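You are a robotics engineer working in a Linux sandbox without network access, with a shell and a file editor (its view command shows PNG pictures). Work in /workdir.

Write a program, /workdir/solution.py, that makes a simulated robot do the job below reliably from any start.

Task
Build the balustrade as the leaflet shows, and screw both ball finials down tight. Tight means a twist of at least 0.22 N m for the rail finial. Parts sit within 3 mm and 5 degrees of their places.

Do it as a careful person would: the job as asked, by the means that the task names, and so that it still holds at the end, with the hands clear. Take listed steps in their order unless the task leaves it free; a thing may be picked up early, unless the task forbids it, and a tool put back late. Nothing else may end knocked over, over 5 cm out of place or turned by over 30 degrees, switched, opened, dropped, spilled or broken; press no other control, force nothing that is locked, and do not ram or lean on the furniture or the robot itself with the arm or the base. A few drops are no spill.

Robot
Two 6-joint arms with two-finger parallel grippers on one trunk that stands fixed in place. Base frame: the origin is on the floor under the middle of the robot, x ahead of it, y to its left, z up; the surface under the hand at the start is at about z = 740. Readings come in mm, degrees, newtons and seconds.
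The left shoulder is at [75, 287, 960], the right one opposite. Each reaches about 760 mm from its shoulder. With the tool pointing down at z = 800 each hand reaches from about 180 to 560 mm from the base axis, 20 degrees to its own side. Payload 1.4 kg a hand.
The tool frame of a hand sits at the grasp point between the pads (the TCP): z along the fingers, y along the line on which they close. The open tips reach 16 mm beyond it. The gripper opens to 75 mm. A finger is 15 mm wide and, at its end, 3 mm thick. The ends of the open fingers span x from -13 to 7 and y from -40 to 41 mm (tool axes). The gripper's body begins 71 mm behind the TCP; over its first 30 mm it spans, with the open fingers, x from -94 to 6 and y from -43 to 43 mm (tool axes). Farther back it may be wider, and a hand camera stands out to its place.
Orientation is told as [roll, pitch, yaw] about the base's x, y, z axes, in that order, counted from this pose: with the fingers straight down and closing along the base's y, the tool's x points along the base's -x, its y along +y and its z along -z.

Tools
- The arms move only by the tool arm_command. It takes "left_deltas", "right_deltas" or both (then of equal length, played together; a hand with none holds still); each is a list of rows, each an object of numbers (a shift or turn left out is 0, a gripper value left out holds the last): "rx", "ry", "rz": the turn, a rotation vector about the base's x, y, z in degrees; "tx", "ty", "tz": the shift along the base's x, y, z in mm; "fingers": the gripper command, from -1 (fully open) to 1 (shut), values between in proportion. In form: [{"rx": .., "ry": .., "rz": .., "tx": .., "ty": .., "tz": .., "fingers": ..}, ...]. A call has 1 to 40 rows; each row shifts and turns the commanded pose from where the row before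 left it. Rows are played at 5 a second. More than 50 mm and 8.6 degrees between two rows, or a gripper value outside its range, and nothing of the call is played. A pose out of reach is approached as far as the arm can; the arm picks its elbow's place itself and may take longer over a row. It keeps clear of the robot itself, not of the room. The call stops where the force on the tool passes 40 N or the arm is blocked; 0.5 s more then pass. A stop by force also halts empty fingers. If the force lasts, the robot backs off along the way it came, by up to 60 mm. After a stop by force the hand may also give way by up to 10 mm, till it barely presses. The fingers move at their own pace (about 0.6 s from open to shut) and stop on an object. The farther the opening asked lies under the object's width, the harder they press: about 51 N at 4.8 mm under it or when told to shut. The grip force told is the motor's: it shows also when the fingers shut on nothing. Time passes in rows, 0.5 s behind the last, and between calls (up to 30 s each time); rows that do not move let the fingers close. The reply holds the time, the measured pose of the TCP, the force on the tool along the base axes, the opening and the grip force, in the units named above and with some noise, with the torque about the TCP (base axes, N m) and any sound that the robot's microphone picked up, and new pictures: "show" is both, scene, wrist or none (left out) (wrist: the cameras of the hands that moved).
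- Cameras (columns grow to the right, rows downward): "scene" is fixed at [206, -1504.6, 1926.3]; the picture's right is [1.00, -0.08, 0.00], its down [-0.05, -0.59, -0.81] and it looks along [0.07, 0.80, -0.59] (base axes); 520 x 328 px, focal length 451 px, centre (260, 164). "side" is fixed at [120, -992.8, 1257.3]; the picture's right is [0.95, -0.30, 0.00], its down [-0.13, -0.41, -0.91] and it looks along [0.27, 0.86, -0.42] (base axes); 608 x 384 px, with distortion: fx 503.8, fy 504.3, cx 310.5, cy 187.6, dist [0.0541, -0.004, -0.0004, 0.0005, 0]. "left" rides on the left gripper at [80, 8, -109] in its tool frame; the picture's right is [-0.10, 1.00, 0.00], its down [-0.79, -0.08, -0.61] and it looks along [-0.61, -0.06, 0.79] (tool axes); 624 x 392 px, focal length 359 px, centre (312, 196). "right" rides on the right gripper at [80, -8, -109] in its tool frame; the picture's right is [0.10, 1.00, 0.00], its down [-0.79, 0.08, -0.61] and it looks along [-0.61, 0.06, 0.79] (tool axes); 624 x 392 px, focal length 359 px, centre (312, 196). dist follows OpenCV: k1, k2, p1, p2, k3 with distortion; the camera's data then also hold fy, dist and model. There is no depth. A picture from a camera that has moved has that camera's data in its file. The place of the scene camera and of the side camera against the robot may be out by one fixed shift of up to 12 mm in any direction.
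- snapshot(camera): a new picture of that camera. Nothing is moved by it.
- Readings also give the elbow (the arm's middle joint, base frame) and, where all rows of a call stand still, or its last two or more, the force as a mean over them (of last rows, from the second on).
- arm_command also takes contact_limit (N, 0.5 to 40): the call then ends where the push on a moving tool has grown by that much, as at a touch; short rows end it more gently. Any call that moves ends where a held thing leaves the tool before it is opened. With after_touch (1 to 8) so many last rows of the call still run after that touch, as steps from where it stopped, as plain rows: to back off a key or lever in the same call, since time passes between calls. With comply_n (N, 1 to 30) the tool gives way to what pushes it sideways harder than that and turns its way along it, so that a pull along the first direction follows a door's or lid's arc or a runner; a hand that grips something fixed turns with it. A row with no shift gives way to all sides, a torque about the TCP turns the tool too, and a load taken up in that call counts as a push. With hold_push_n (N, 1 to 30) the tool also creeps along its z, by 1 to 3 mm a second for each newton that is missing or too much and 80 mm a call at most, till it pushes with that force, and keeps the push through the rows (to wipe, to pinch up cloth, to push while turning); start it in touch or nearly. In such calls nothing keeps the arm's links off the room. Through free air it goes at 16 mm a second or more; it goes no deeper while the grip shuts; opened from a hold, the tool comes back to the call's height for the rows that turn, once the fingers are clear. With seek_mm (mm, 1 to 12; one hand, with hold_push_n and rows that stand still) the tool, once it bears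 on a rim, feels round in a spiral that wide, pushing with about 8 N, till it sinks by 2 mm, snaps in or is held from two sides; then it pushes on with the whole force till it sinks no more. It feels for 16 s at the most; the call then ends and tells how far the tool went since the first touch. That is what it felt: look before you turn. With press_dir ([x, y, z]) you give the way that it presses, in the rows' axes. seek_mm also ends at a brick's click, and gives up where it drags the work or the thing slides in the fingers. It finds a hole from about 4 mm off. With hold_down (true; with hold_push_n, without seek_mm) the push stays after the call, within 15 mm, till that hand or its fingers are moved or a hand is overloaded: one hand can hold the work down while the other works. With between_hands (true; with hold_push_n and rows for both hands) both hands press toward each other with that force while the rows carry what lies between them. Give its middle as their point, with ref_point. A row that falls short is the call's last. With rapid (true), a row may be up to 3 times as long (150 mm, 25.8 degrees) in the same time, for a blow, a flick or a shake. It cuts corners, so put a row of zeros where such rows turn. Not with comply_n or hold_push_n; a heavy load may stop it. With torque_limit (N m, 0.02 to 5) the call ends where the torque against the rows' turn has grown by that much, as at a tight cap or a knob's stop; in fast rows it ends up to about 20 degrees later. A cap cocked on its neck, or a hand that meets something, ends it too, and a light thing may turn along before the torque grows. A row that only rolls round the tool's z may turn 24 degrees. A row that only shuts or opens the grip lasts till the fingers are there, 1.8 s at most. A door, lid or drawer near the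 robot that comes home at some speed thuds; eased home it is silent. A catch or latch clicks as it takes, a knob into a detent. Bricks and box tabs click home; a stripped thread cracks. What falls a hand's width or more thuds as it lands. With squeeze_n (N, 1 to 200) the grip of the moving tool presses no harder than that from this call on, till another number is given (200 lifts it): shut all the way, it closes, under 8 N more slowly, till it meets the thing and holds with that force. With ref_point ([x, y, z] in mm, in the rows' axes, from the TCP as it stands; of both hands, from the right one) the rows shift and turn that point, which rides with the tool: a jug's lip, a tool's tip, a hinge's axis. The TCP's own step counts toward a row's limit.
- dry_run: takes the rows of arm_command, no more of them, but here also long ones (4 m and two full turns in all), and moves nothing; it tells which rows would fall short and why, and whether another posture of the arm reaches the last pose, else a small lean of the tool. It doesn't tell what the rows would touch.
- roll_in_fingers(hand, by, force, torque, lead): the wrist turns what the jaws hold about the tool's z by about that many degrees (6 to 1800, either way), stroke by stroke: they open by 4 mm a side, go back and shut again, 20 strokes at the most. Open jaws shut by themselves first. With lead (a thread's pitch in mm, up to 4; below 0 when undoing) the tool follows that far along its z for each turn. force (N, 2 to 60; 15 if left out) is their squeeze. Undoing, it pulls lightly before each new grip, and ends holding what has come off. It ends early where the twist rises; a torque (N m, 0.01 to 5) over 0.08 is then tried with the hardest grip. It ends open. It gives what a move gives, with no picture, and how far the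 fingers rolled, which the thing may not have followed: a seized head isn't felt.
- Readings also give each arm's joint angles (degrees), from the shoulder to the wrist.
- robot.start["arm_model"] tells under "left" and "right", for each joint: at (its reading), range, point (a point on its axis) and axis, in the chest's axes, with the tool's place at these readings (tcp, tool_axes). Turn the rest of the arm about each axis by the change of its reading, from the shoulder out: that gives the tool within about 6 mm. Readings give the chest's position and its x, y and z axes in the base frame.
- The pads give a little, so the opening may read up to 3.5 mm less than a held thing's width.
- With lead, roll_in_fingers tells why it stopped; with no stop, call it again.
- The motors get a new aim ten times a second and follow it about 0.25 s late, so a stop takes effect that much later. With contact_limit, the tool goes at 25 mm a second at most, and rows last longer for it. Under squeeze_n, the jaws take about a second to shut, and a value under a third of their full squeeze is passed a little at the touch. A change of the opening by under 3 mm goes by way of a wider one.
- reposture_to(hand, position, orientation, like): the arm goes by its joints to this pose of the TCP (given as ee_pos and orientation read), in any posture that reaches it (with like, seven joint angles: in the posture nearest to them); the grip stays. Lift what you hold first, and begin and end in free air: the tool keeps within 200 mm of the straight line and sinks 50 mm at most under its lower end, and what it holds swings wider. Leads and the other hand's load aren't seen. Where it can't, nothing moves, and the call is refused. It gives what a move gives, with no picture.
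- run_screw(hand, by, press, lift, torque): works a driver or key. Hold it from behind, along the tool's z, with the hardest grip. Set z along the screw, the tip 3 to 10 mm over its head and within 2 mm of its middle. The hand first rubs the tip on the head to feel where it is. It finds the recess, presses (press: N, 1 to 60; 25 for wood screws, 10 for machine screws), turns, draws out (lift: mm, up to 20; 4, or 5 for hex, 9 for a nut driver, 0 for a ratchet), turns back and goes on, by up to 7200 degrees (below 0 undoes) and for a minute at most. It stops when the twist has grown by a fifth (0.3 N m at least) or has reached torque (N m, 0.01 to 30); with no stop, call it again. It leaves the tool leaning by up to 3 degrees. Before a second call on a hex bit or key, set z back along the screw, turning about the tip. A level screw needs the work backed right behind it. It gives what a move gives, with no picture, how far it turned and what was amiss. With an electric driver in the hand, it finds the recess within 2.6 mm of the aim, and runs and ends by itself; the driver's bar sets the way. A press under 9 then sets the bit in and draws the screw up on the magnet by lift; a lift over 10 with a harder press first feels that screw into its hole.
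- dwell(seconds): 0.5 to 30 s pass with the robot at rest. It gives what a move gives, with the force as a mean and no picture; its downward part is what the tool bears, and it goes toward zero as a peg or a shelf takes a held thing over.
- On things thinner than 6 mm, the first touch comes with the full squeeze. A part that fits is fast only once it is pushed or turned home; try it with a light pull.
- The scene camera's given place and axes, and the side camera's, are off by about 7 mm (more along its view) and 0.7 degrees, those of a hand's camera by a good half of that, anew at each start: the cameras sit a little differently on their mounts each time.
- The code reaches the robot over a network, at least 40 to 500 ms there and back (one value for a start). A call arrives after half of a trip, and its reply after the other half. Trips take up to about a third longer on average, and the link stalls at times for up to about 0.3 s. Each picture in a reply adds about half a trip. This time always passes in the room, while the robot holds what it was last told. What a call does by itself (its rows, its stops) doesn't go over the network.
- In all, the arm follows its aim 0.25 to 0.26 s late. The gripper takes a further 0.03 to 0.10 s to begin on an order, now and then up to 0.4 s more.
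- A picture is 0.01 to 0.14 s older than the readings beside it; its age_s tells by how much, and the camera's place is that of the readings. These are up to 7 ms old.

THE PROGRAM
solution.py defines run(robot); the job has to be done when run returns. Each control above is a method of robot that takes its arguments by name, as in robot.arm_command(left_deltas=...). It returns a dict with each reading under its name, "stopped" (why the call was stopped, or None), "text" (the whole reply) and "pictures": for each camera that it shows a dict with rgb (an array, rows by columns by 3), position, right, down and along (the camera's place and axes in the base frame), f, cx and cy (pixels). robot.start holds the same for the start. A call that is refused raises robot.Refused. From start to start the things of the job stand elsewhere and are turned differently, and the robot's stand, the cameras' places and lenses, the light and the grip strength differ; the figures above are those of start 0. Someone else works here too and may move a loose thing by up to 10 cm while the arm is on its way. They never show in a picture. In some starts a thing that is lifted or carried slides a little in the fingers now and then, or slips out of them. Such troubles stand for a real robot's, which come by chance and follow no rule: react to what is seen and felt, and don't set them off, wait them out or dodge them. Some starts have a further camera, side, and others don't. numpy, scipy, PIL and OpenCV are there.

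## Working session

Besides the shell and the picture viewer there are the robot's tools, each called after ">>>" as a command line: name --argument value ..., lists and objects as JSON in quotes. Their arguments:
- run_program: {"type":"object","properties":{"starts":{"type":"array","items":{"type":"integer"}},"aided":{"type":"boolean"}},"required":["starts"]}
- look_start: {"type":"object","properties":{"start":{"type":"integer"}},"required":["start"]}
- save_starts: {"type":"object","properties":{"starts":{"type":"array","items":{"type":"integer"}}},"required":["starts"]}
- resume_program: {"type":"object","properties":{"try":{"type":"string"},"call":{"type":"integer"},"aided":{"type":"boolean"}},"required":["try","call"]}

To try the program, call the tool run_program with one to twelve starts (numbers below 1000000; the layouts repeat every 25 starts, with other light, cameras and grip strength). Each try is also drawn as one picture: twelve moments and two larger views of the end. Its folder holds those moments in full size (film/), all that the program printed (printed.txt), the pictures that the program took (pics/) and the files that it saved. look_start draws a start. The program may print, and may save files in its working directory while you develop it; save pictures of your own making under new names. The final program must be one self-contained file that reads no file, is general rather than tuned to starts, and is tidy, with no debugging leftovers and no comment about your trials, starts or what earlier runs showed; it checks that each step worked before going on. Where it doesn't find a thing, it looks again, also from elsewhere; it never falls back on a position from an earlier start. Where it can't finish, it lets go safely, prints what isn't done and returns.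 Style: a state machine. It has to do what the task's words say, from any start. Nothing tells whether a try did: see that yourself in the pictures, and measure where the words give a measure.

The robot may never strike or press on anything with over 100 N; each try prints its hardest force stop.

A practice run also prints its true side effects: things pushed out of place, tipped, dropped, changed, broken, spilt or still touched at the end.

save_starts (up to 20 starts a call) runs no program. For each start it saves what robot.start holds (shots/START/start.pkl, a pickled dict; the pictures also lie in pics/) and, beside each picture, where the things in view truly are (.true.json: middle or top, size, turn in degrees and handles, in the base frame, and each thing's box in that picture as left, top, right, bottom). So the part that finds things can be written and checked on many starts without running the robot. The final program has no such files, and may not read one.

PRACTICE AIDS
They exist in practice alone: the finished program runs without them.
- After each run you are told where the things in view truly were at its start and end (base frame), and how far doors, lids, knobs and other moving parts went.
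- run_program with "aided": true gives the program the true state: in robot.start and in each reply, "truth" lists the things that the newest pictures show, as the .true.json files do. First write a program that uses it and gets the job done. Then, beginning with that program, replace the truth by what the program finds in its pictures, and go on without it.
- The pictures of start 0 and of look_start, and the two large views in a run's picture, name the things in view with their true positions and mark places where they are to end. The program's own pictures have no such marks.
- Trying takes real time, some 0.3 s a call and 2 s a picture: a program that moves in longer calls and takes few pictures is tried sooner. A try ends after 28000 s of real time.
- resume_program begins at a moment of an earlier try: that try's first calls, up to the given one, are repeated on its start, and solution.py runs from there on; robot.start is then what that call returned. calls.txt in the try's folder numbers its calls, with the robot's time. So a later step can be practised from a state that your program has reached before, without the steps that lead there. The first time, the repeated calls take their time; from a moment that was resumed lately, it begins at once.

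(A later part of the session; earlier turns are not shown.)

>>> run_program --starts '[459,460,461,462,463,464,465,466,467,468,469,470]' --aided false

```text
start 459: the program ran to its end; ended at 1740 s after 692 calls; force stops 0; side effects: none; picture: runs/029_start459/film.png
truly, at the start (base frame, mm): balustrade base middle [562.0, -104.0, 844.0], turned 2.0 degrees; post foot cover middle [407.0, 365.0, 749.0], turned 174.0 degrees; post foot cover middle [212.0, 68.0, 749.0], turned 177.0 degrees; plain baluster middle [460.0, 275.0, 837.0], turned -90.0 degrees; plain baluster middle [460.0, 215.0, 837.0], turned -90.0 degrees; plain baluster middle [460.0, 155.0, 837.0], turned -90.0 degrees; baluster sleeve middle [527.0, 347.0, 763.0], turned 91.0 degrees; baluster cup middle [516.0, 154.0, 763.0], turned -142.0 degrees; baluster sleeve middle [193.0, 359.0, 763.0], turned 54.0 degrees; baluster bead middle [284.0, -530.0, 756.0], turned -167.0 degrees; baluster bead middle [307.0, -384.0, 771.0], turned 0.0 degrees; slim urn middle [446.0, -344.0, 786.0], turned -111.0 degrees; top rail middle [277.0, -119.0, 761.0], turned -60.0 degrees; finial collar middle [240.0, -325.0, 761.0], turned -90.0 degrees; finial collar middle [240.0, -395.0, 761.0], turned -90.0 degrees; rail finial middle [508.0, -181.0, 757.0], turned 13.0 degrees
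truly, at the end (base frame, mm): balustrade base middle [466.0, -48.0, 844.0], turned -14.0 degrees; post foot cover middle [345.0, -18.0, 789.0], turned 148.0 degrees; post foot cover middle [588.0, -77.0, 789.0], turned 106.0 degrees; plain baluster middle [466.0, -48.0, 837.0], turned -81.0 degrees; plain baluster middle [408.0, -34.0, 837.0], turned -67.0 degrees; plain baluster middle [525.0, -62.0, 837.0], turned -117.0 degrees; baluster sleeve middle [525.0, -62.0, 803.0], turned 6.0 degrees; baluster cup middle [466.0, -48.0, 795.0], turned 158.0 degrees; baluster sleeve middle [407.0, -34.0, 803.0], turned 113.0 degrees; baluster bead middle [524.0, -62.0, 842.0], turned -73.0 degrees; baluster bead middle [407.0, -33.0, 842.0], turned -26.0 degrees; slim urn middle [466.0, -48.0, 841.0], turned -77.0 degrees; top rail middle [465.0, -48.0, 919.0], turned 166.0 degrees; finial collar middle [587.0, -77.0, 934.0], turned 4.0 degrees; finial collar middle [344.0, -17.0, 934.0], turned 88.0 degrees; rail finial middle [588.0, -77.0, 963.0], turned 128.0 degrees
Trouble: the cover is gone.
Step 2: the cover is in place.
Step 2: the cover is in place.
Step 3: the rod is in place.
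Step 3: the rod is in place.
Step 3: the rod is in place.
Step 4: the sleeve is in place.
Step 4: the cup is in place.
Step 4: the sleeve is in place.
Step 5: the bead is in place.
Step 5: the urn is in place.
Step 5: the bead is in place.
Step 6: the rail is in place.
Step 7: the collar is in place.
Step 7: the collar is in place.
Step 8: the finial is in place.
Step 8: the finial is tight.
Step 8: the finial is in place.
Step 8: the finial is tight.

start 460: the program ran to its end; ended at 1979 s after 731 calls; force stops 0; side effects: none; picture: runs/029_start460/film.png
truly, at the start (base frame, mm): balustrade base middle [574.0, -68.0, 844.0], turned -26.0 degrees; post foot cover middle [389.0, 217.0, 764.0], turned -72.0 degrees; post foot cover middle [438.0, 374.0, 749.0], turned 136.0 degrees; plain baluster middle [560.0, 275.0, 837.0], turned -90.0 degrees; plain baluster middle [560.0, 215.0, 837.0], turned -90.0 degrees; plain baluster middle [560.0, 155.0, 837.0], turned -90.0 degrees; baluster sleeve middle [330.0, 120.0, 778.0], turned 172.0 degrees; baluster cup middle [479.0, 225.0, 770.0], turned -96.0 degrees; baluster sleeve middle [633.0, 208.0, 752.0], turned 93.0 degrees; baluster bead middle [477.0, -186.0, 760.0], turned -160.0 degrees; baluster bead middle [553.0, -491.0, 771.0], turned 13.0 degrees; slim urn middle [560.0, -332.0, 786.0], turned -176.0 degrees; top rail middle [360.0, -90.0, 771.0], turned -90.0 degrees; finial collar middle [479.0, -549.0, 746.0], turned 65.0 degrees; finial collar middle [340.0, -395.0, 761.0], turned -90.0 degrees; rail finial middle [298.0, -267.0, 763.0], turned 130.0 degrees
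truly, at the end (base frame, mm): balustrade base middle [486.0, -109.0, 844.0], turned -84.0 degrees; post foot cover middle [499.0, -234.0, 789.0], turned -120.0 degrees; post foot cover middle [473.0, 15.0, 789.0], turned 124.0 degrees; plain baluster middle [480.0, -50.0, 837.0], turned -116.0 degrees; plain baluster middle [486.0, -109.0, 837.0], turned -137.0 degrees; plain baluster middle [492.0, -169.0, 837.0], turned -114.0 degrees; baluster sleeve middle [492.0, -169.0, 803.0], turned 86.0 degrees; baluster cup middle [486.0, -109.0, 795.0], turned -113.0 degrees; baluster sleeve middle [480.0, -49.0, 803.0], turned -39.0 degrees; baluster bead middle [480.0, -49.0, 842.0], turned 6.0 degrees; baluster bead middle [493.0, -169.0, 842.0], turned -1.0 degrees; slim urn middle [486.0, -109.0, 841.0], turned -166.0 degrees; top rail middle [486.0, -109.0, 919.0], turned 96.0 degrees; finial collar middle [499.0, -234.0, 934.0], turned 149.0 degrees; finial collar middle [472.0, 15.0, 934.0], turned -33.0 degrees; rail finial middle [499.0, -234.0, 963.0], turned -129.0 degrees
Step 2: the cover is in place.
Step 2: the cover is in place.
Step 3: the rod is in place.
Step 3: the rod is in place.
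Step 3: the rod is in place.
Trouble: the left arm was held up: stopped in row 1 (left hand): the held thing left the tool; the commanded pose is now the measured one.
Step 4: the cup is in place.
Step 4: the sleeve is in place.
Step 4: the sleeve is in place.
Step 5: the urn is in place.
Step 5: the bead is in place.
Step 5: the bead is in place.
Step 6: the rail is in place.
Step 7: the collar is in place.
Step 7: the collar is in place.
Step 8: the finial is in place.
Step 8: the finial is tight.
Step 8: the finial is in place.
Step 8: the finial is tight.

start 461: the program ran to its end; ended at 1762 s after 682 calls; force stops 0; side effects: none; picture: runs/029_start461/film.png
truly, at the start (base frame, mm): balustrade base middle [527.0, -23.0, 844.0], turned 14.0 degrees; post foot cover middle [372.0, 309.0, 764.0], turned -153.0 degrees; post foot cover middle [236.0, 52.0, 749.0], turned -1.0 degrees; plain baluster middle [507.0, 321.0, 837.0], turned -90.0 degrees; plain baluster middle [507.0, 261.0, 837.0], turned -90.0 degrees; plain baluster middle [508.0, 201.0, 837.0], turned -90.0 degrees; baluster sleeve middle [542.0, 410.0, 763.0], turned -117.0 degrees; baluster cup middle [414.0, 182.0, 770.0], turned -25.0 degrees; baluster sleeve middle [400.0, 373.0, 778.0], turned -112.0 degrees; baluster bead middle [506.0, -453.0, 771.0], turned -54.0 degrees; baluster bead middle [381.0, -206.0, 756.0], turned 89.0 degrees; slim urn middle [294.0, -360.0, 786.0], turned -94.0 degrees; top rail middle [310.0, -40.0, 771.0], turned -90.0 degrees; finial collar middle [290.0, -275.0, 761.0], turned -90.0 degrees; finial collar middle [406.0, -504.0, 746.0], turned -167.0 degrees; rail finial middle [368.0, -303.0, 778.0], turned 138.0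 degrees
truly, at the end (base frame, mm): balustrade base middle [498.0, -31.0, 844.0], turned 48.0 degrees; post foot cover middle [580.0, 63.0, 789.0], turned -141.0 degrees; post foot cover middle [414.0, -124.0, 789.0], turned -14.0 degrees; plain baluster middle [538.0, 14.0, 837.0], turned -89.0 degrees; plain baluster middle [498.0, -31.0, 837.0], turned -90.0 degrees; plain baluster middle [458.0, -76.0, 837.0], turned -80.0 degrees; baluster sleeve middle [538.0, 13.0, 803.0], turned -128.0 degrees; baluster cup middle [497.0, -31.0, 795.0], turned -132.0 degrees; baluster sleeve middle [458.0, -76.0, 803.0], turned -110.0 degrees; baluster bead middle [458.0, -75.0, 842.0], turned -31.0 degrees; baluster bead middle [537.0, 14.0, 842.0], turned 66.0 degrees; slim urn middle [498.0, -30.0, 841.0], turned -179.0 degrees; top rail middle [498.0, -30.0, 919.0], turned -132.0 degrees; finial collar middle [581.0, 63.0, 934.0], turned -126.0 degrees; finial collar middle [414.0, -124.0, 934.0], turned -131.0 degrees; rail finial middle [415.0, -124.0, 963.0], turned 135.0 degrees
Step 2: the cover is in place.
Trouble: the cover is gone.
Step 2: the cover is in place.
Step 3: the rod is in place.
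Step 3: the rod is in place.
Step 3: the rod is in place.
Step 4: the sleeve is in place.
Step 4: the cup is in place.
Step 4: the sleeve is in place.
Step 5: the bead is in place.
Step 5: the urn is in place.
Step 5: the bead is in place.
Step 6: the rail is in place.
Step 7: the collar is in place.
Step 7: the collar is in place.
Step 8: the finial is in place.
Step 8: the finial is tight.
Step 8: the finial is in place.
Step 8: the finial is tight.

start 462: the program ran to its end; ended at 1983 s after 715 calls; force stops 0; side effects: none; picture: runs/029_start462/film.png
truly, at the start (base frame, mm): balustrade base middle [524.0, -41.0, 844.0], turned -179.0 degrees; post foot cover middle [526.0, 286.0, 757.0], turned 34.0 degrees; post foot cover middle [335.0, 233.0, 764.0], turned -82.0 degrees; plain baluster middle [463.0, 265.0, 837.0], turned -91.0 degrees; plain baluster middle [462.0, 205.0, 837.0], turned -91.0 degrees; plain baluster middle [461.0, 145.0, 837.0], turned -91.0 degrees; baluster sleeve middle [218.0, 341.0, 763.0], turned -39.0 degrees; baluster cup middle [345.0, 372.0, 755.0], turned 151.0 degrees; baluster sleeve middle [335.0, 60.0, 763.0], turned -99.0 degrees; baluster bead middle [274.0, -469.0, 771.0], turned -90.0 degrees; baluster bead middle [444.0, -497.0, 771.0], turned -31.0 degrees; slim urn middle [296.0, -287.0, 786.0], turned -30.0 degrees; top rail middle [260.0, -90.0, 771.0], turned -90.0 degrees; finial collar middle [329.0, -205.0, 746.0], turned 137.0 degrees; finial collar middle [413.0, -170.0, 746.0], turned 90.0 degrees; rail finial middle [349.0, -418.0, 778.0], turned 14.0 degrees
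truly, at the end (base frame, mm): balustrade base middle [489.0, -82.0, 844.0], turned 164.0 degrees; post foot cover middle [370.0, -47.0, 789.0], turned 8.0 degrees; post foot cover middle [609.0, -116.0, 789.0], turned -170.0 degrees; plain baluster middle [547.0, -98.0, 837.0], turned -84.0 degrees; plain baluster middle [432.0, -65.0, 837.0], turned -85.0 degrees; plain baluster middle [489.0, -82.0, 837.0], turned -82.0 degrees; baluster sleeve middle [431.0, -65.0, 803.0], turned -56.0 degrees; baluster cup middle [490.0, -82.0, 795.0], turned 112.0 degrees; baluster sleeve middle [547.0, -99.0, 803.0], turned -56.0 degrees; baluster bead middle [548.0, -99.0, 842.0], turned -46.0 degrees; baluster bead middle [432.0, -64.0, 842.0], turned 25.0 degrees; slim urn middle [490.0, -82.0, 841.0], turned 110.0 degrees; top rail middle [490.0, -82.0, 919.0], turned 164.0 degrees; finial collar middle [370.0, -47.0, 934.0], turned -179.0 degrees; finial collar middle [610.0, -116.0, 934.0], turned 14.0 degrees; rail finial middle [369.0, -47.0, 963.0], turned 176.0 degrees
Step 2: the cover is in place.
Trouble: the cover is no longer where it was.
Step 2: the cover is in place.
Step 3: the rod is in place.
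Step 3: the rod is in place.
Step 3: the rod is in place.
Step 4: the sleeve is in place.
Step 4: the cup is in place.
Step 4: the sleeve is in place.
Step 5: the bead is in place.
Step 5: the urn is in place.
Step 5: the bead is in place.
Trouble: the rail does not go in.
Trouble: the rail does not go in.
Trouble: the rail does not go in.
Step 6: the rail is in place.
Step 7: the collar is in place.
Step 7: the collar is in place.
Step 8: the finial is in place.
Step 8: the finial is tight.
Step 8: the finial is in place.
Step 8: the finial is tight.

start 463: the program ran to its end; ended at 1737 s after 695 calls; force stops 0; side effects: none; picture: runs/029_start463/film.png
truly, at the start (base frame, mm): balustrade base middle [450.0, -40.0, 844.0], turned -90.0 degrees; post foot cover middle [366.0, 382.0, 764.0], turned -166.0 degrees; post foot cover middle [210.0, 387.0, 761.0], turned 75.0 degrees; plain baluster middle [451.0, 337.0, 837.0], turned -87.0 degrees; plain baluster middle [454.0, 277.0, 837.0], turned -87.0 degrees; plain baluster middle [457.0, 217.0, 837.0], turned -87.0 degrees; baluster sleeve middle [495.0, 179.0, 778.0], turned 13.0 degrees; baluster cup middle [542.0, 252.0, 755.0], turned 25.0 degrees; baluster sleeve middle [331.0, 210.0, 778.0], turned -134.0 degrees; baluster bead middle [287.0, -505.0, 756.0], turned -13.0 degrees; baluster bead middle [214.0, -170.0, 756.0], turned 50.0 degrees; slim urn middle [533.0, -316.0, 762.0], turned 75.0 degrees; top rail middle [273.0, -11.0, 761.0], turned -122.0 degrees; finial collar middle [240.0, -275.0, 761.0], turned -90.0 degrees; finial collar middle [240.0, -345.0, 761.0], turned -90.0 degrees; rail finial middle [446.0, -237.0, 778.0], turned 69.0 degrees
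truly, at the end (base frame, mm): balustrade base middle [449.0, -40.0, 844.0], turned -90.0 degrees; post foot cover middle [449.0, -165.0, 789.0], turned 177.0 degrees; post foot cover middle [449.0, 85.0, 789.0], turned 88.0 degrees; plain baluster middle [450.0, 20.0, 837.0], turned -81.0 degrees; plain baluster middle [449.0, -100.0, 837.0], turned -144.0 degrees; plain baluster middle [449.0, -40.0, 837.0], turned -153.0 degrees; baluster sleeve middle [450.0, -100.0, 803.0], turned 102.0 degrees; baluster cup middle [449.0, -40.0, 795.0], turned 53.0 degrees; baluster sleeve middle [449.0, 20.0, 803.0], turned -8.0 degrees; baluster bead middle [449.0, -101.0, 842.0], turned 101.0 degrees; slim urn middle [449.0, -40.0, 841.0], turned 141.0 degrees; top rail middle [449.0, -41.0, 919.0], turned -90.0 degrees; finial collar middle [449.0, -165.0, 934.0], turned 180.0 degrees; finial collar middle [449.0, 84.0, 934.0], turned 71.0 degrees; rail finial middle [450.0, 85.0, 963.0], turned 82.0 degrees; rail finial middle [449.0, -165.0, 963.0], turned 75.0 degrees
Step 2: the cover is in place.
Step 2: the cover is in place.
Step 3: the rod is in place.
Step 3: the rod is in place.
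Step 3: the rod is in place.
Trouble: the left arm was held up: stopped in row 6 (left hand): the held thing left the tool; the commanded pose is now the measured one.
Step 4: the cup is in place.
Step 4: the sleeve is in place.
Step 4: the sleeve is in place.
Step 5: the urn is in place.
Step 5: the bead is in place.
Step 5: the bead is in place.
Trouble: the right arm was held up: stopped in row 7 (right hand): the held thing left the tool; the commanded pose is now the measured one.
Step 6: the rail is in place.
Step 7: the collar is in place.
Step 7: the collar is in place.
Step 8: the finial is in place.
Step 8: the finial is tight.
Step 8: the finial is in place.
Step 8: the finial is tight.

start 464: the program ran to its end; ended at 1339 s after 525 calls; force stops 0; side effects: none; picture: runs/029_start464/film.png
truly, at the start (base frame, mm): balustrade base middle [412.0, 392.0, 844.0], turned -135.0 degrees; post foot cover middle [328.0, 574.0, 749.0], turned -140.0 degrees; plain baluster middle [195.0, 595.0, 837.0], turned -39.0 degrees; plain baluster middle [242.0, 557.0, 837.0], turned -39.0 degrees; plain baluster middle [288.0, 519.0, 837.0], turned -39.0 degrees; baluster sleeve middle [139.0, 585.0, 778.0], turned -161.0 degrees; baluster cup middle [272.0, 658.0, 755.0], turned -87.0 degrees; baluster sleeve middle [522.0, 307.0, 763.0], turned 98.0 degrees; baluster bead middle [664.0, 234.0, 760.0], turned -52.0 degrees; baluster bead middle [704.0, -73.0, 756.0], turned -61.0 degrees; slim urn middle [623.0, -28.0, 786.0], turned 160.0 degrees; top rail middle [297.0, 128.0, 749.0], turned -46.0 degrees; finial collar middle [470.0, 11.0, 761.0], turned -45.0 degrees; finial collar middle [513.0, 177.0, 746.0], turned -87.0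 degrees; rail finial middle [506.0, 63.0, 778.0], turned -45.0 degrees; rail finial middle [607.0, 163.0, 778.0], turned -162.0 degrees
truly, at the end (base frame, mm): balustrade base middle [412.0, 392.0, 844.0], turned -135.0 degrees; post foot cover middle [323.0, 304.0, 789.0], turned -35.0 degrees; post foot cover middle [500.0, 480.0, 789.0], turned -154.0 degrees; plain baluster middle [453.0, 434.0, 837.0], turned -67.0 degrees; plain baluster middle [411.0, 392.0, 837.0], turned -67.0 degrees; plain baluster middle [368.0, 350.0, 837.0], turned -78.0 degrees; baluster sleeve middle [453.0, 434.0, 803.0], turned 143.0 degrees; baluster cup middle [411.0, 392.0, 795.0], turned -125.0 degrees; baluster sleeve middle [368.0, 350.0, 803.0], turned -50.0 degrees; baluster bead middle [368.0, 349.0, 842.0], turned 55.0 degrees; baluster bead middle [453.0, 433.0, 842.0], turned -73.0 degrees; slim urn middle [411.0, 391.0, 841.0], turned -179.0 degrees; top rail middle [297.0, 128.0, 749.0], turned -46.0 degrees; finial collar middle [238.0, 458.0, 761.0], turned -78.0 degrees; finial collar middle [513.0, 177.0, 746.0], turned -87.0 degrees; rail finial middle [542.0, 79.0, 778.0], turned -38.0 degrees
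Step 2: the cover is in place.
Step 2: the cover is in place.
Step 3: the rod is in place.
Step 3: the rod is in place.
Step 3: the rod is in place.
Step 4: the sleeve is in place.
Step 4: the cup is in place.
Step 4: the sleeve is in place.
Step 5: the bead is in place.
Step 5: the urn is in place.
Step 5: the bead is in place.
Trouble: there is no way to take the rail to its seat.
Trouble: there is no way to take the rail to its seat.
Trouble: there is no way to take the rail to its seat.
Trouble: there is no way to take the rail to its seat.
Trouble: there is no way to take the rail to its seat.
Trouble: there is no way to take the rail to its seat.
Trouble: there is no way to take the rail to its seat.
Trouble: there is no way to take the rail to its seat.
Trouble: there is no way to take the rail to its seat.
Not done: step 6, the rail is not in place.
Not done: step 7, the collar is not in place.
Not done: step 7, the collar is not in place.
Not done: step 8, the finial is not in place.
Not done: step 8, the finial is not in place.

start 465: the program ran to its end; ended at 1526 s after 605 calls; force stops 0; side effects: none; picture: runs/029_start465/film.png
truly, at the start (base frame, mm): balustrade base middle [400.0, -90.0, 844.0], turned -90.0 degrees; post foot cover middle [281.0, 239.0, 764.0], turned -119.0 degrees; post foot cover middle [391.0, 379.0, 749.0], turned 8.0 degrees; plain baluster middle [410.0, 275.0, 837.0], turned -90.0 degrees; plain baluster middle [410.0, 215.0, 837.0], turned -90.0 degrees; plain baluster middle [410.0, 155.0, 837.0], turned -90.0 degrees; baluster sleeve middle [215.0, 197.0, 778.0], turned -54.0 degrees; baluster cup middle [199.0, 362.0, 755.0], turned 50.0 degrees; baluster sleeve middle [310.0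, 82.0, 763.0], turned -5.0 degrees; baluster bead middle [291.0, -282.0, 771.0], turned -46.0 degrees; baluster bead middle [219.0, -567.0, 756.0], turned 43.0 degrees; slim urn middle [288.0, -416.0, 786.0], turned -179.0 degrees; top rail middle [205.0, -95.0, 771.0], turned -94.0 degrees; finial collar middle [190.0, -325.0, 761.0], turned -90.0 degrees; finial collar middle [190.0, -395.0, 761.0], turned -90.0 degrees; rail finial middle [230.0, -501.0, 778.0], turned -97.0 degrees
truly, at the end (base frame, mm): balustrade base middle [400.0, -90.0, 844.0], turned -90.0 degrees; post foot cover middle [400.0, -215.0, 789.0], turned -113.0 degrees; post foot cover middle [400.0, 36.0, 789.0], turned -57.0 degrees; plain baluster middle [400.0, -150.0, 837.0], turned -155.0 degrees; plain baluster middle [400.0, -90.0, 837.0], turned -155.0 degrees; plain baluster middle [400.0, -30.0, 837.0], turned -130.0 degrees; baluster sleeve middle [400.0, -30.0, 803.0], turned 132.0 degrees; baluster cup middle [400.0, -90.0, 795.0], turned -147.0 degrees; baluster sleeve middle [401.0, -150.0, 803.0], turned -119.0 degrees; baluster bead middle [400.0, -150.0, 842.0], turned 68.0 degrees; baluster bead middle [400.0, -30.0, 842.0], turned -83.0 degrees; slim urn middle [401.0, -90.0, 841.0], turned 139.0 degrees; top rail middle [400.0, -90.0, 919.0], turned -90.0 degrees; finial collar middle [400.0, 35.0, 934.0], turned -144.0 degrees; finial collar middle [401.0, -215.0, 934.0], turned -168.0 degrees; rail finial middle [400.0, 35.0, 963.0], turned -35.0 degrees
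Step 2: the cover is in place.
Step 2: the cover is in place.
Step 3: the rod is in place.
Step 3: the rod is in place.
Step 3: the rod is in place.
Step 4: the cup is in place.
Step 4: the sleeve is in place.
Step 4: the sleeve is in place.
Step 5: the urn is in place.
Step 5: the bead is in place.
Step 5: the bead is in place.
Step 6: the rail is in place.
Step 7: the collar is in place.
Step 7: the collar is in place.
Step 8: the finial is in place.
Step 8: the finial is tight.
Step 8: the finial is in place.
Step 8: the finial is tight.

start 466: the program ran to its end; ended at 1912 s after 719 calls; force stops 0; side effects: none; picture: runs/029_start466/film.png
truly, at the start (base frame, mm): balustrade base middle [600.0, -27.0, 844.0], turned 27.0 degrees; post foot cover middle [642.0, 292.0, 749.0], turned -133.0 degrees; post foot cover middle [388.0, 421.0, 749.0], turned 43.0 degrees; plain baluster middle [560.0, 325.0, 837.0], turned -90.0 degrees; plain baluster middle [560.0, 265.0, 837.0], turned -90.0 degrees; plain baluster middle [560.0, 205.0, 837.0], turned -90.0 degrees; baluster sleeve middle [358.0, 229.0, 778.0], turned 60.0 degrees; baluster cup middle [293.0, 399.0, 755.0], turned 35.0 degrees; baluster sleeve middle [459.0, 419.0, 763.0], turned -65.0 degrees; baluster bead middle [562.0, -280.0, 771.0], turned -96.0 degrees; baluster bead middle [490.0, -240.0, 771.0], turned 43.0 degrees; slim urn middle [339.0, -498.0, 771.0], turned -137.0 degrees; top rail middle [379.0, -33.0, 771.0], turned -94.0 degrees; finial collar middle [299.0, -193.0, 746.0], turned -116.0 degrees; finial collar middle [340.0, -345.0, 761.0], turned -90.0 degrees; rail finial middle [498.0, -568.0, 756.0], turned -156.0 degrees
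truly, at the end (base frame, mm): balustrade base middle [535.0, -36.0, 844.0], turned 63.0 degrees; post foot cover middle [592.0, 75.0, 789.0], turned -94.0 degrees; post foot cover middle [478.0, -147.0, 789.0], turned 34.0 degrees; plain baluster middle [508.0, -90.0, 837.0], turned -86.0 degrees; plain baluster middle [562.0, 17.0, 837.0], turned -123.0 degrees; plain baluster middle [535.0, -36.0, 837.0], turned -135.0 degrees; baluster sleeve middle [562.0, 17.0, 803.0], turned -22.0 degrees; baluster cup middle [535.0, -36.0, 795.0], turned 26.0 degrees; baluster sleeve middle [508.0, -89.0, 803.0], turned -86.0 degrees; baluster bead middle [562.0, 17.0, 842.0], turned -81.0 degrees; baluster bead middle [507.0, -90.0, 842.0], turned 94.0 degrees; slim urn middle [535.0, -35.0, 841.0], turned 176.0 degrees; top rail middle [535.0, -36.0, 919.0], turned -117.0 degrees; finial collar middle [591.0, 75.0, 934.0], turned 10.0 degrees; finial collar middle [479.0, -147.0, 934.0], turned -72.0 degrees; rail finial middle [478.0, -147.0, 963.0], turned 118.0 degrees
Step 2: the cover is in place.
Step 2: the cover is in place.
Step 3: the rod is in place.
Step 3: the rod is in place.
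Step 3: the rod is in place.
Step 4: the cup is in place.
Step 4: the sleeve is in place.
Step 4: the sleeve is in place.
Step 5: the urn is in place.
Step 5: the bead is in place.
Step 5: the bead is in place.
Step 6: the rail is in place.
Step 7: the collar is in place.
Trouble: the collar is gone.
Step 7: the collar is in place.
Step 8: the finial is in place.
Step 8: the finial is tight.
Step 8: the finial is in place.
Step 8: the finial is tight.

start 467: the program ran to its end; ended at 1909 s after 632 calls; force stops 0; side effects: none; picture: runs/029_start467/film.png
truly, at the start (base frame, mm): balustrade base middle [470.0, -51.0, 844.0], turned -91.0 degrees; post foot cover middle [450.0, 422.0, 749.0], turned 14.0 degrees; post foot cover middle [531.0, 270.0, 749.0], turned 117.0 degrees; plain baluster middle [454.0, 320.0, 837.0], turned -87.0 degrees; plain baluster middle [457.0, 260.0, 837.0], turned -87.0 degrees; plain baluster middle [461.0, 200.0, 837.0], turned -87.0 degrees; baluster sleeve middle [272.0, 267.0, 778.0], turned -30.0 degrees; baluster cup middle [311.0, 351.0, 770.0], turned -146.0 degrees; baluster sleeve middle [334.0, 429.0, 763.0], turned -48.0 degrees; baluster bead middle [204.0, -494.0, 756.0], turned 13.0 degrees; baluster bead middle [435.0, -271.0, 771.0], turned -108.0 degrees; slim urn middle [278.0, -280.0, 786.0], turned 53.0 degrees; top rail middle [261.0, -61.0, 771.0], turned -88.0 degrees; finial collar middle [212.0, -289.0, 761.0], turned -90.0 degrees; finial collar middle [212.0, -359.0, 761.0], turned -90.0 degrees; rail finial middle [335.0, -137.0, 763.0], turned 19.0 degrees
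truly, at the end (base frame, mm): balustrade base middle [471.0, -53.0, 844.0], turned -91.0 degrees; post foot cover middle [472.0, 73.0, 789.0], turned -28.0 degrees; post foot cover middle [469.0, -178.0, 789.0], turned 175.0 degrees; plain baluster middle [472.0, 7.0, 837.0], turned -68.0 degrees; plain baluster middle [471.0, -52.0, 837.0], turned -145.0 degrees; plain baluster middle [470.0, -112.0, 837.0], turned -140.0 degrees; baluster sleeve middle [471.0, 7.0, 803.0], turned 27.0 degrees; baluster cup middle [471.0, -53.0, 795.0], turned -105.0 degrees; baluster sleeve middle [469.0, -113.0, 803.0], turned -91.0 degrees; baluster bead middle [470.0, -113.0, 842.0], turned 162.0 degrees; baluster bead middle [471.0, 7.0, 842.0], turned -105.0 degrees; slim urn middle [471.0, -53.0, 841.0], turned 106.0 degrees; top rail middle [471.0, -52.0, 919.0], turned -91.0 degrees; finial collar middle [469.0, -177.0, 934.0], turned 167.0 degrees; finial collar middle [473.0, 73.0, 934.0], turned -72.0 degrees; rail finial middle [469.0, -177.0, 963.0], turned 102.0 degrees
Step 2: the cover is in place.
Step 2: the cover is in place.
Step 3: the rod is in place.
Step 3: the rod is in place.
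Step 3: the rod is in place.
Step 4: the cup is in place.
Step 4: the sleeve is in place.
Step 4: the sleeve is in place.
Step 5: the urn is in place.
Step 5: the bead is in place.
Step 5: the bead is in place.
Step 6: the rail is in place.
Step 7: the collar is in place.
Step 7: the collar is in place.
Step 8: the finial is in place.
Step 8: the finial is tight.
Step 8: the finial is in place.
Step 8: the finial is tight.

start 468: the program ran to its end; ended at 2090 s after 786 calls; force stops 0; side effects: none; picture: runs/029_start468/film.png
truly, at the start (base frame, mm): balustrade base middle [504.0, 26.0, 844.0], turned 172.0 degrees; post foot cover middle [526.0, 339.0, 749.0], turned 125.0 degrees; post foot cover middle [235.0, 377.0, 764.0], turned 65.0 degrees; plain baluster middle [460.0, 375.0, 837.0], turned -90.0 degrees; plain baluster middle [460.0, 315.0, 837.0], turned -90.0 degrees; plain baluster middle [460.0, 255.0, 837.0], turned -90.0 degrees; baluster sleeve middle [458.0, 450.0, 763.0], turned 120.0 degrees; baluster cup middle [305.0, 265.0, 770.0], turned -144.0 degrees; baluster sleeve middle [411.0, 357.0, 778.0], turned -94.0 degrees; baluster bead middle [455.0, -394.0, 771.0], turned 49.0 degrees; baluster bead middle [324.0, -366.0, 771.0], turned 20.0 degrees; slim urn middle [535.0, -245.0, 761.0], turned -114.0 degrees; top rail middle [285.0, 5.0, 771.0], turned -96.0 degrees; finial collar middle [240.0, -225.0, 761.0], turned -90.0 degrees; finial collar middle [219.0, -443.0, 746.0], turned 80.0 degrees; rail finial middle [393.0, -201.0, 778.0], turned -171.0 degrees
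truly, at the end (base frame, mm): balustrade base middle [518.0, 126.0, 844.0], turned -150.0 degrees; post foot cover middle [410.0, 63.0, 789.0], turned 127.0 degrees; post foot cover middle [626.0, 188.0, 789.0], turned -36.0 degrees; plain baluster middle [467.0, 95.0, 837.0], turned -108.0 degrees; plain baluster middle [570.0, 156.0, 837.0], turned -96.0 degrees; plain baluster middle [518.0, 126.0, 837.0], turned -86.0 degrees; baluster sleeve middle [569.0, 156.0, 803.0], turned 103.0 degrees; baluster cup middle [519.0, 126.0, 795.0], turned -126.0 degrees; baluster sleeve middle [467.0, 95.0, 803.0], turned -111.0 degrees; baluster bead middle [466.0, 95.0, 842.0], turned 43.0 degrees; baluster bead middle [569.0, 156.0, 842.0], turned -133.0 degrees; slim urn middle [519.0, 126.0, 841.0], turned 108.0 degrees; top rail middle [517.0, 126.0, 919.0], turned 30.0 degrees; finial collar middle [625.0, 189.0, 934.0], turned 51.0 degrees; finial collar middle [410.0, 62.0, 934.0], turned 133.0 degrees; rail finial middle [626.0, 189.0, 963.0], turned -84.0 degrees
Step 2: the cover is in place.
Step 2: the cover is in place.
Step 3: the rod is in place.
Step 3: the rod is in place.
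Step 3: the rod is in place.
Step 4: the sleeve is in place.
Step 4: the cup is in place.
Step 4: the sleeve is in place.
Step 5: the bead is in place.
Trouble: the left arm was held up: stopped in row 6 (left hand): the held thing left the tool; the commanded pose is now the measured one.
Step 5: the urn is in place.
Step 5: the bead is in place.
Step 6: the rail is in place.
Step 7: the collar is in place.
Step 7: the collar is in place.
Step 8: the finial is in place.
Step 8: the finial is tight.
Step 8: the finial is in place.
Step 8: the finial is tight.

start 469: the program ran to its end; ended at 1874 s after 724 calls; force stops 0; side effects: none; picture: runs/029_start469/film.png
truly, at the start (base frame, mm): balustrade base middle [552.0, 439.0, 844.0], turned -104.0 degrees; post foot cover middle [321.0, 648.0, 749.0], turned -36.0 degrees; plain baluster middle [237.0, 626.0, 837.0], turned -45.0 degrees; plain baluster middle [279.0, 583.0, 837.0], turned -45.0 degrees; plain baluster middle [322.0, 541.0, 837.0], turned -45.0 degrees; baluster sleeve middle [286.0, 394.0, 763.0], turned -98.0 degrees; baluster cup middle [167.0, 573.0, 770.0], turned 89.0 degrees; baluster sleeve middle [192.0, 696.0, 763.0], turned 90.0 degrees; baluster bead middle [429.0, 62.0, 756.0], turned 45.0 degrees; baluster bead middle [658.0, 100.0, 771.0], turned -109.0 degrees; slim urn middle [605.0, -47.0, 786.0], turned 80.0 degrees; top rail middle [356.0, 220.0, 771.0], turned -46.0 degrees; finial collar middle [506.0, 46.0, 761.0], turned -45.0 degrees; finial collar middle [511.0, 163.0, 746.0], turned 156.0 degrees; rail finial middle [639.0, 180.0, 778.0], turned 127.0 degrees; rail finial middle [569.0, 130.0, 778.0], turned 9.0 degrees
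truly, at the end (base frame, mm): balustrade base middle [550.0, 440.0, 844.0], turned -103.0 degrees; post foot cover middle [578.0, 562.0, 789.0], turned -152.0 degrees; post foot cover middle [521.0, 318.0, 789.0], turned 153.0 degrees; plain baluster middle [563.0, 499.0, 837.0], turned -149.0 degrees; plain baluster middle [550.0, 440.0, 837.0], turned -53.0 degrees; plain baluster middle [536.0, 382.0, 837.0], turned -150.0 degrees; baluster sleeve middle [536.0, 382.0, 803.0], turned 171.0 degrees; baluster cup middle [549.0, 440.0, 795.0], turned 58.0 degrees; baluster sleeve middle [563.0, 498.0, 803.0], turned 130.0 degrees; baluster bead middle [536.0, 382.0, 842.0], turned 109.0 degrees; baluster bead middle [563.0, 499.0, 842.0], turned -80.0 degrees; slim urn middle [549.0, 440.0, 841.0], turned 73.0 degrees; top rail middle [549.0, 440.0, 919.0], turned -103.0 degrees; finial collar middle [521.0, 319.0, 934.0], turned 20.0 degrees; finial collar middle [578.0, 562.0, 934.0], turned -92.0 degrees; rail finial middle [578.0, 562.0, 963.0], turned -163.0 degrees
Step 2: the cover is in place.
Step 2: the cover is in place.
Step 3: the rod is in place.
Step 3: the rod is in place.
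Step 3: the rod is in place.
Step 4: the cup is in place.
Step 4: the sleeve is in place.
Step 4: the sleeve is in place.
Trouble: the fingers do not get round the urn.
Step 5: the urn is in place.
Step 5: the bead is in place.
Step 5: the bead is in place.
Step 6: the rail is in place.
Step 7: the collar is in place.
Step 7: the collar is in place.
Step 8: the finial is in place.
Step 8: the finial is tight.
Step 8: the finial is in place.
Step 8: the finial is tight.

start 470: the program ran to its end; ended at 2925 s after 1158 calls; force stops 1, the hardest at 42 N; side effects: bal finial1 is still touched; picture: runs/029_start470/film.png
truly, at the start (base frame, mm): balustrade base middle [506.0, 0.0, 844.0], turned -89.0 degrees; post foot cover middle [449.0, 311.0, 764.0], turned -23.0 degrees; post foot cover middle [275.0, 243.0, 764.0], turned 19.0 degrees; plain baluster middle [510.0, 374.0, 837.0], turned -90.0 degrees; plain baluster middle [511.0, 314.0, 837.0], turned -90.0 degrees; plain baluster middle [511.0, 254.0, 837.0], turned -90.0 degrees; baluster sleeve middle [416.0, 161.0, 751.0], turned -179.0 degrees; baluster cup middle [424.0, 485.0, 755.0], turned -115.0 degrees; baluster sleeve middle [252.0, 392.0, 778.0], turned 127.0 degrees; baluster bead middle [389.0, -81.0, 756.0], turned -11.0 degrees; baluster bead middle [288.0, -310.0, 771.0], turned 69.0 degrees; slim urn middle [532.0, -342.0, 786.0], turned -46.0 degrees; top rail middle [304.0, -10.0, 771.0], turned -90.0 degrees; finial collar middle [290.0, -225.0, 761.0], turned -90.0 degrees; finial collar middle [298.0, -448.0, 746.0], turned 78.0 degrees; rail finial middle [341.0, -200.0, 778.0], turned -80.0 degrees
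truly, at the end (base frame, mm): balustrade base middle [440.0, 220.0, 844.0], turned -103.0 degrees; post foot cover middle [468.0, 342.0, 789.0], turned -174.0 degrees; post foot cover middle [412.0, 98.0, 789.0], turned 11.0 degrees; plain baluster middle [427.0, 161.0, 837.0], turned -97.0 degrees; plain baluster middle [454.0, 278.0, 837.0], turned -156.0 degrees; plain baluster middle [440.0, 220.0, 837.0], turned 179.0 degrees; baluster sleeve middle [426.0, 161.0, 803.0], turned -65.0 degrees; baluster cup middle [441.0, 220.0, 795.0], turned -49.0 degrees; baluster sleeve middle [454.0, 279.0, 803.0], turned 30.0 degrees; baluster bead middle [426.0, 161.0, 842.0], turned 19.0 degrees; baluster bead middle [454.0, 279.0, 842.0], turned 110.0 degrees; slim urn middle [441.0, 219.0, 841.0], turned -89.0 degrees; top rail middle [440.0, 219.0, 919.0], turned -103.0 degrees; finial collar middle [468.0, 341.0, 934.0], turned -1.0 degrees; finial collar middle [413.0, 97.0, 934.0], turned -161.0 degrees; rail finial middle [468.0, 341.0, 963.0], turned -104.0 degrees
the right arm's way.
Trouble: the left arm was held up: out of reach.
Trouble: something is in the right arm's way.
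Trouble: the right arm was held up: stopped in row 11 (right hand): the arm was blocked; the commanded pose is now the measured one.
Trouble: the right arm was held up: stopped in row 16 (right hand): the arm was blocked; the commanded pose is now the measured one.
Trouble: the right arm was held up: stopped in row 12 (right hand): the arm was blocked; the commanded pose is now the measured one.
Trouble: something is in the right arm's way.
Trouble: the right arm was held up: stopped in row 24 (right hand): the arm was blocked (hand on something outside); the commanded pose is now the measured one.
Trouble: something is in the right arm's way.
Trouble: the right arm was held up: stopped in row 10 (right hand): the arm was blocked (hand on something outside); the commanded pose is now the measured one.
Trouble: something is in the right arm's way.
Trouble: the right arm was held up: stopped in row 9 (right hand): the arm was blocked (hand on something outside); the commanded pose is now the measured one.
Trouble: something is in the right arm's way.
Trouble: something is in the right arm's way.
Trouble: the right arm was held up: stopped in row 12 (right hand): the arm was blocked (hand on something outside); the commanded pose is now the measured one.
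Trouble: something is in the right arm's way.
Trouble: the right arm was held up: stopped in row 4 (right hand): the arm was blocked (hand on something outside); the commanded pose is now the measured one.
Trouble: the right arm was held up: stopped in row 10 (right hand): the arm was blocked; the commanded pose is now the measured one.
Trouble: the right arm was held up: stopped in row 12 (right hand): the arm was blocked (hand on something outside); the commanded pose is now the measured one.
Trouble: the right arm was held up: stopped in row 4 (right hand): the arm was blocked (hand on something outside); the commanded pose is now the measured one.
Trouble: something is in the right arm's way.
Trouble: the right arm was held up: stopped in row 22 (right hand): the arm was blocked (hand on something outside); the commanded pose is now the measured one.
Trouble: the right arm was held up: stopped in row 10 (right hand): the force on the tool passed its limit at 42 N (the readings are from after the stop); the commanded pose is now the measured one.
Not done: step 8, the finial is not in place.
```

```bash
cd /workdir; cat bg.log | tail -20; cat net/g9.log; for d in runs/029_start*; do echo $d $(stat -c %y $d/pics/$(ls -tr $d/pics | head -1) | cut -c12-19) $(stat -c %y $d/pics/$(ls -tr $d/pics | tail -1) | cut -c12-19) $(stat -c %y $d/film.png | cut -c12-19) $(ls $d/pics/*.png | wc -l); done; for d in runs/028_start*; do echo $d $(stat -c %y $d/pics/$(ls -tr $d/pics | head -1) | cut -c12-19) $(stat -c %y $d/pics/$(ls -tr $d/pics | tail -1) | cut -c12-19) $(stat -c %y $d/film.png | cut -c12-19); done; cut -c1-170 runs/029_start470/printed.txt | head -50; ls runs/029_start470
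```

```text
runs/028_start414 143 gauge [ 0.9  0.   0.1 -0.   0.   0.2] per view [0.19 0.17 0.09 0.04 0.05 0.06]
runs/028_start418 117 gauge [-0.1 -0.3 -0.   0.   0.  -0. ] per view [0.17 0.24 0.12 0.05 0.04 0.07]
runs/028_start421 178 gauge [ 0.1 -0.7  0.  -0.   0.   0.1] per view [0.31 0.34 0.14 0.05 0.05 0.08]
runs/028_start424 107 gauge [-0.3 -0.7 -0.  -0.   0.   0. ] per view [0.17 0.2  0.09 0.04 0.05 0.07]
runs/028_start425 102 gauge [-0.4 -0.1 -0.  -0.   0.   0. ] per view [0.17 0.23 0.15 0.06 0.05 0.06]
runs/028_start426 111 gauge [-0.1  0.3 -0.1  0.   0.  -0.1] per view [0.27 0.2  0.1  0.05 0.07 0.07]
runs/028_start427 102 gauge [ 0.1 -0.1  0.1  0.   0.1  0. ] per view [0.19 0.2  0.13 0.05 0.04 0.08]
runs/028_start428 114 gauge [-0.   0.  -0.1  0.   0.  -0. ] per view [0.18 0.17 0.12 0.05 0.04 0.07]
runs/028_start430 115 gauge [-0.4  0.3 -0.   0.  -0.1  0.1] per view [0.21 0.22 0.11 0.04 0.05 0.09]
runs/028_start432 88 gauge [-0.4  0.1 -0.1  0.  -0.  -0.1] per view [0.21 0.19 0.15 0.05 0.05 0.07]
runs/028_start433 85 gauge [-0.3  0.1 -0.1 -0.  -0.   0. ] per view [0.25 0.34 0.12 0.05 0.05 0.1 ]
runs/028_start458 160 gauge [-0.3 -0.   0.2  0.   0.1  0.1] per view [0.25 0.52 0.12 0.06 0.05 0.13]
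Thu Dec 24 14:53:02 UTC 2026
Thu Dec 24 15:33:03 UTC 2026
151813 items 249888 weights
3 min step 1506 ce 0.2071 hit 0.9509 off 0.0693 scale 0.0488 axis 0.1708
5 min step 3298 ce 0.2129 hit 0.9499 off 0.0707 scale 0.0496 axis 0.1734
8 min step 4970 ce 0.2087 hit 0.9521 off 0.0694 scale 0.0490 axis 0.1697
11 min step 6316 ce 0.2014 hit 0.9540 off 0.0686 scale 0.0484 axis 0.1660
13 min step 7888 ce 0.1969 hit 0.9545 off 0.0681 scale 0.0478 axis 0.1638
16 min step 9136 ce 0.1867 hit 0.9571 off 0.0665 scale 0.0465 axis 0.1582
18 min step 10393 ce 0.1818 hit 0.9591 off 0.0658 scale 0.0457 axis 0.1559
21 min step 11597 ce 0.1776 hit 0.9607 off 0.0654 scale 0.0452 axis 0.1534
24 min step 12713 ce 0.1698 hit 0.9627 off 0.0639 scale 0.0446 axis 0.1503
26 min step 13804 ce 0.1694 hit 0.9636 off 0.0632 scale 0.0440 axis 0.1481
29 min step 14775 ce 0.1637 hit 0.9651 off 0.0628 scale 0.0433 axis 0.1455
32 min step 15767 ce 0.1594 hit 0.9672 off 0.0623 scale 0.0431 axis 0.1428
34 min step 16743 ce 0.1547 hit 0.9674 off 0.0614 scale 0.0424 axis 0.1402
37 min step 17676 ce 0.1579 hit 0.9672 off 0.0615 scale 0.0422 axis 0.1397
40 min step 18493 ce 0.1497 hit 0.9694 off 0.0608 scale 0.0416 axis 0.1372
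done 18647
runs/029_start459 00:00:00 00:00:00 00:00:00 116
runs/029_start460 00:00:00 00:00:00 00:00:00 124
runs/029_start461 00:00:00 00:00:00 00:00:00 113
runs/029_start462 00:00:00 00:00:00 00:00:00 121
runs/029_start463 00:00:00 00:00:00 00:00:00 125
runs/029_start464 00:00:00 00:00:00 00:00:00 119
runs/029_start465 00:00:00 00:00:00 00:00:00 111
runs/029_start466 00:00:00 00:00:00 00:00:00 121
runs/029_start467 00:00:00 00:00:00 00:00:00 116
runs/029_start468 00:00:00 00:00:00 00:00:00 131
runs/029_start469 00:00:00 00:00:00 00:00:00 135
runs/029_start470 00:00:00 00:00:00 00:00:00 198
runs/028_start414 00:00:00 00:00:00 00:00:00
runs/028_start418 00:00:00 00:00:00 00:00:00
runs/028_start421 00:00:00 00:00:00 00:00:00
runs/028_start424 00:00:00 00:00:00 00:00:00
runs/028_start425 00:00:00 00:00:00 00:00:00
runs/028_start426 00:00:00 00:00:00 00:00:00
runs/028_start427 00:00:00 00:00:00 00:00:00
runs/028_start428 00:00:00 00:00:00 00:00:00
runs/028_start430 00:00:00 00:00:00 00:00:00
runs/028_start432 00:00:00 00:00:00 00:00:00
runs/028_start433 00:00:00 00:00:00 00:00:00
runs/028_start458 00:00:00 00:00:00 00:00:00
Trouble: the right arm was held up: stopped in row 7 (right hand): the held thing left the tool; the commanded pose is now the measured one.
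Step 2: the cover is in place.
Step 2: the cover is in place.
Step 3: the rod is in place.
Step 3: the rod is in place.
Step 3: the rod is in place.
Step 4: the cup is in place.
Step 4: the sleeve is in place.
Step 4: the sleeve is in place.
Step 5: the urn is in place.
Step 5: the bead is in place.
Step 5: the bead is in place.
Step 6: the rail is in place.
Step 7: the collar is in place.
Step 7: the collar is in place.
Step 8: the finial is in place.
Trouble: the finial is not tight yet.
Trouble: the finial is not tight yet.
Trouble: the finial is not on its stud.
Trouble: the base is not to be seen.
Step 8: the finial is in place.
Step 8: the finial is tight.
Trouble: the right arm was held up: stopped in row 14 (right hand): the arm was blocked; the commanded pose is now the measured one.
Trouble: the right arm was held up: stopped in row 14 (right hand): the arm was blocked; the commanded pose is now the measured one.
Trouble: the right arm was held up: stopped in row 11 (right hand): the arm was blocked; the commanded pose is now the measured one.
Trouble: the right arm was held up: stopped in row 12 (right hand): the arm was blocked; the commanded pose is now the measured one.
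Trouble: the right arm was held up: stopped in row 13 (right hand): the arm was blocked; the commanded pose is now the measured one.
Trouble: the right arm was held up: stopped in row 14 (right hand): the arm was blocked; the commanded pose is now the measured one.
Trouble: something is in the right arm's way.
Trouble: the left arm was held up: out of reach.
Trouble: something is in the right arm's way.
Trouble: the right arm was held up: stopped in row 11 (right hand): the arm was blocked; the commanded pose is now the measured one.
Trouble: the right arm was held up: stopped in row 16 (right hand): the arm was blocked; the commanded pose is now the measured one.
Trouble: the right arm was held up: stopped in row 12 (right hand): the arm was blocked; the commanded pose is now the measured one.
Trouble: something is in the right arm's way.
Trouble: the right arm was held up: stopped in row 24 (right hand): the arm was blocked (hand on something outside); the commanded pose is now the measured one.
Trouble: something is in the right arm's way.
Trouble: the right arm was held up: stopped in row 10 (right hand): the arm was blocked (hand on something outside); the commanded pose is now the measured one.
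Trouble: something is in the right arm's way.
Trouble: the right arm was held up: stopped in row 9 (right hand): the arm was blocked (hand on something outside); the commanded pose is now the measured one.
Trouble: something is in the right arm's way.
Trouble: something is in the right arm's way.
Trouble: the right arm was held up: stopped in row 12 (right hand): the arm was blocked (hand on something outside); the commanded pose is now the measured one.
Trouble: something is in the right arm's way.
Trouble: the right arm was held up: stopped in row 4 (right hand): the arm was blocked (hand on something outside); the commanded pose is now the measured one.
Trouble: the right arm was held up: stopped in row 10 (right hand): the arm was blocked; the commanded pose is now the measured one.
Trouble: the right arm was held up: stopped in row 12 (right hand): the arm was blocked (hand on something outside); the commanded pose is now the measured one.
Trouble: the right arm was held up: stopped in row 4 (right hand): the arm was blocked (hand on something outside); the commanded pose is now the measured one.
Trouble: something is in the right arm's way.
Trouble: the right arm was held up: stopped in row 22 (right hand): the arm was blocked (hand on something outside); the commanded pose is now the measured one.
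calls.txt
film
film.png
pics
printed.txt
solution.py
```

View /workdir/runs/029_start470/film.png

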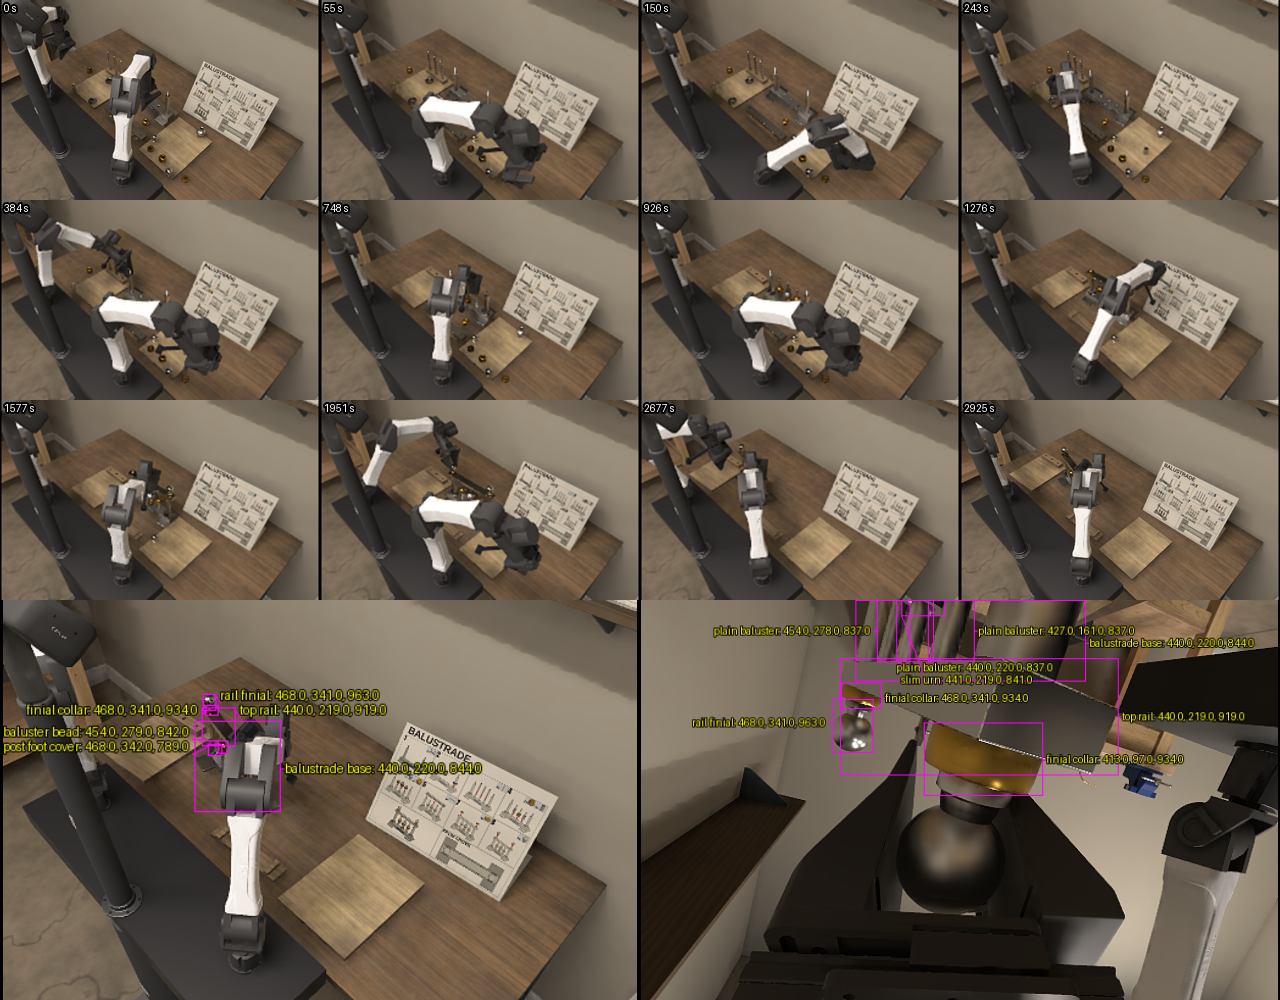

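```bash
cd /workdir && head -3 runs/029_start470/calls.txt | cut -c1-400; wc -l runs/029_start470/calls.txt; awk 'NR>=585 && NR<=600' runs/029_start470/calls.txt | cut -c1-300; ls runs/029_start470/pics | tail -8; ls runs/029_start470/film; cat runs/029_start470/pics/$(ls runs/029_start470/pics | grep json | tail -1)
```

```text
1 0.9 s reposture_to
2 1.8 s reposture_to
3 5.2 s arm_command
1158 runs/029_start470/calls.txt
585 1484.2 s reposture_to
586 1485.7 s arm_command
587 1487.4 s arm_command
588 1488.5 s arm_command
589 1491.1 s arm_command
590 1492.6 s arm_command
591 1494.2 s arm_command
592 1495.3 s arm_command
593 1497.0 s arm_command
594 1497.9 s reposture_to
595 1498.8 s reposture_to
596 1500.3 s arm_command
597 1501.8 s arm_command
598 1502.8 s arm_command
599 1505.5 s arm_command
600 1507.0 s arm_command
981_left.json
981_left.png
983_left.json
983_left.png
996_left.json
996_left.png
998_left.json
998_left.png
00_0s.png
01_55s.png
02_150s.png
03_243s.png
04_384s.png
05_748s.png
06_926s.png
07_1276s.png
08_1577s.png
09_1951s.png
10_2677s.png
11_2925s.png
{"position": [110.5, 272.5, 1092.7], "right": [0.928, -0.3724, -0.0095], "down": [-0.2331, -0.6006, 0.7648], "along": [-0.2905, -0.7075, -0.6441], "f": 359.4, "cx": 312.0, "cy": 196.0, "age_s": 0.053}
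```

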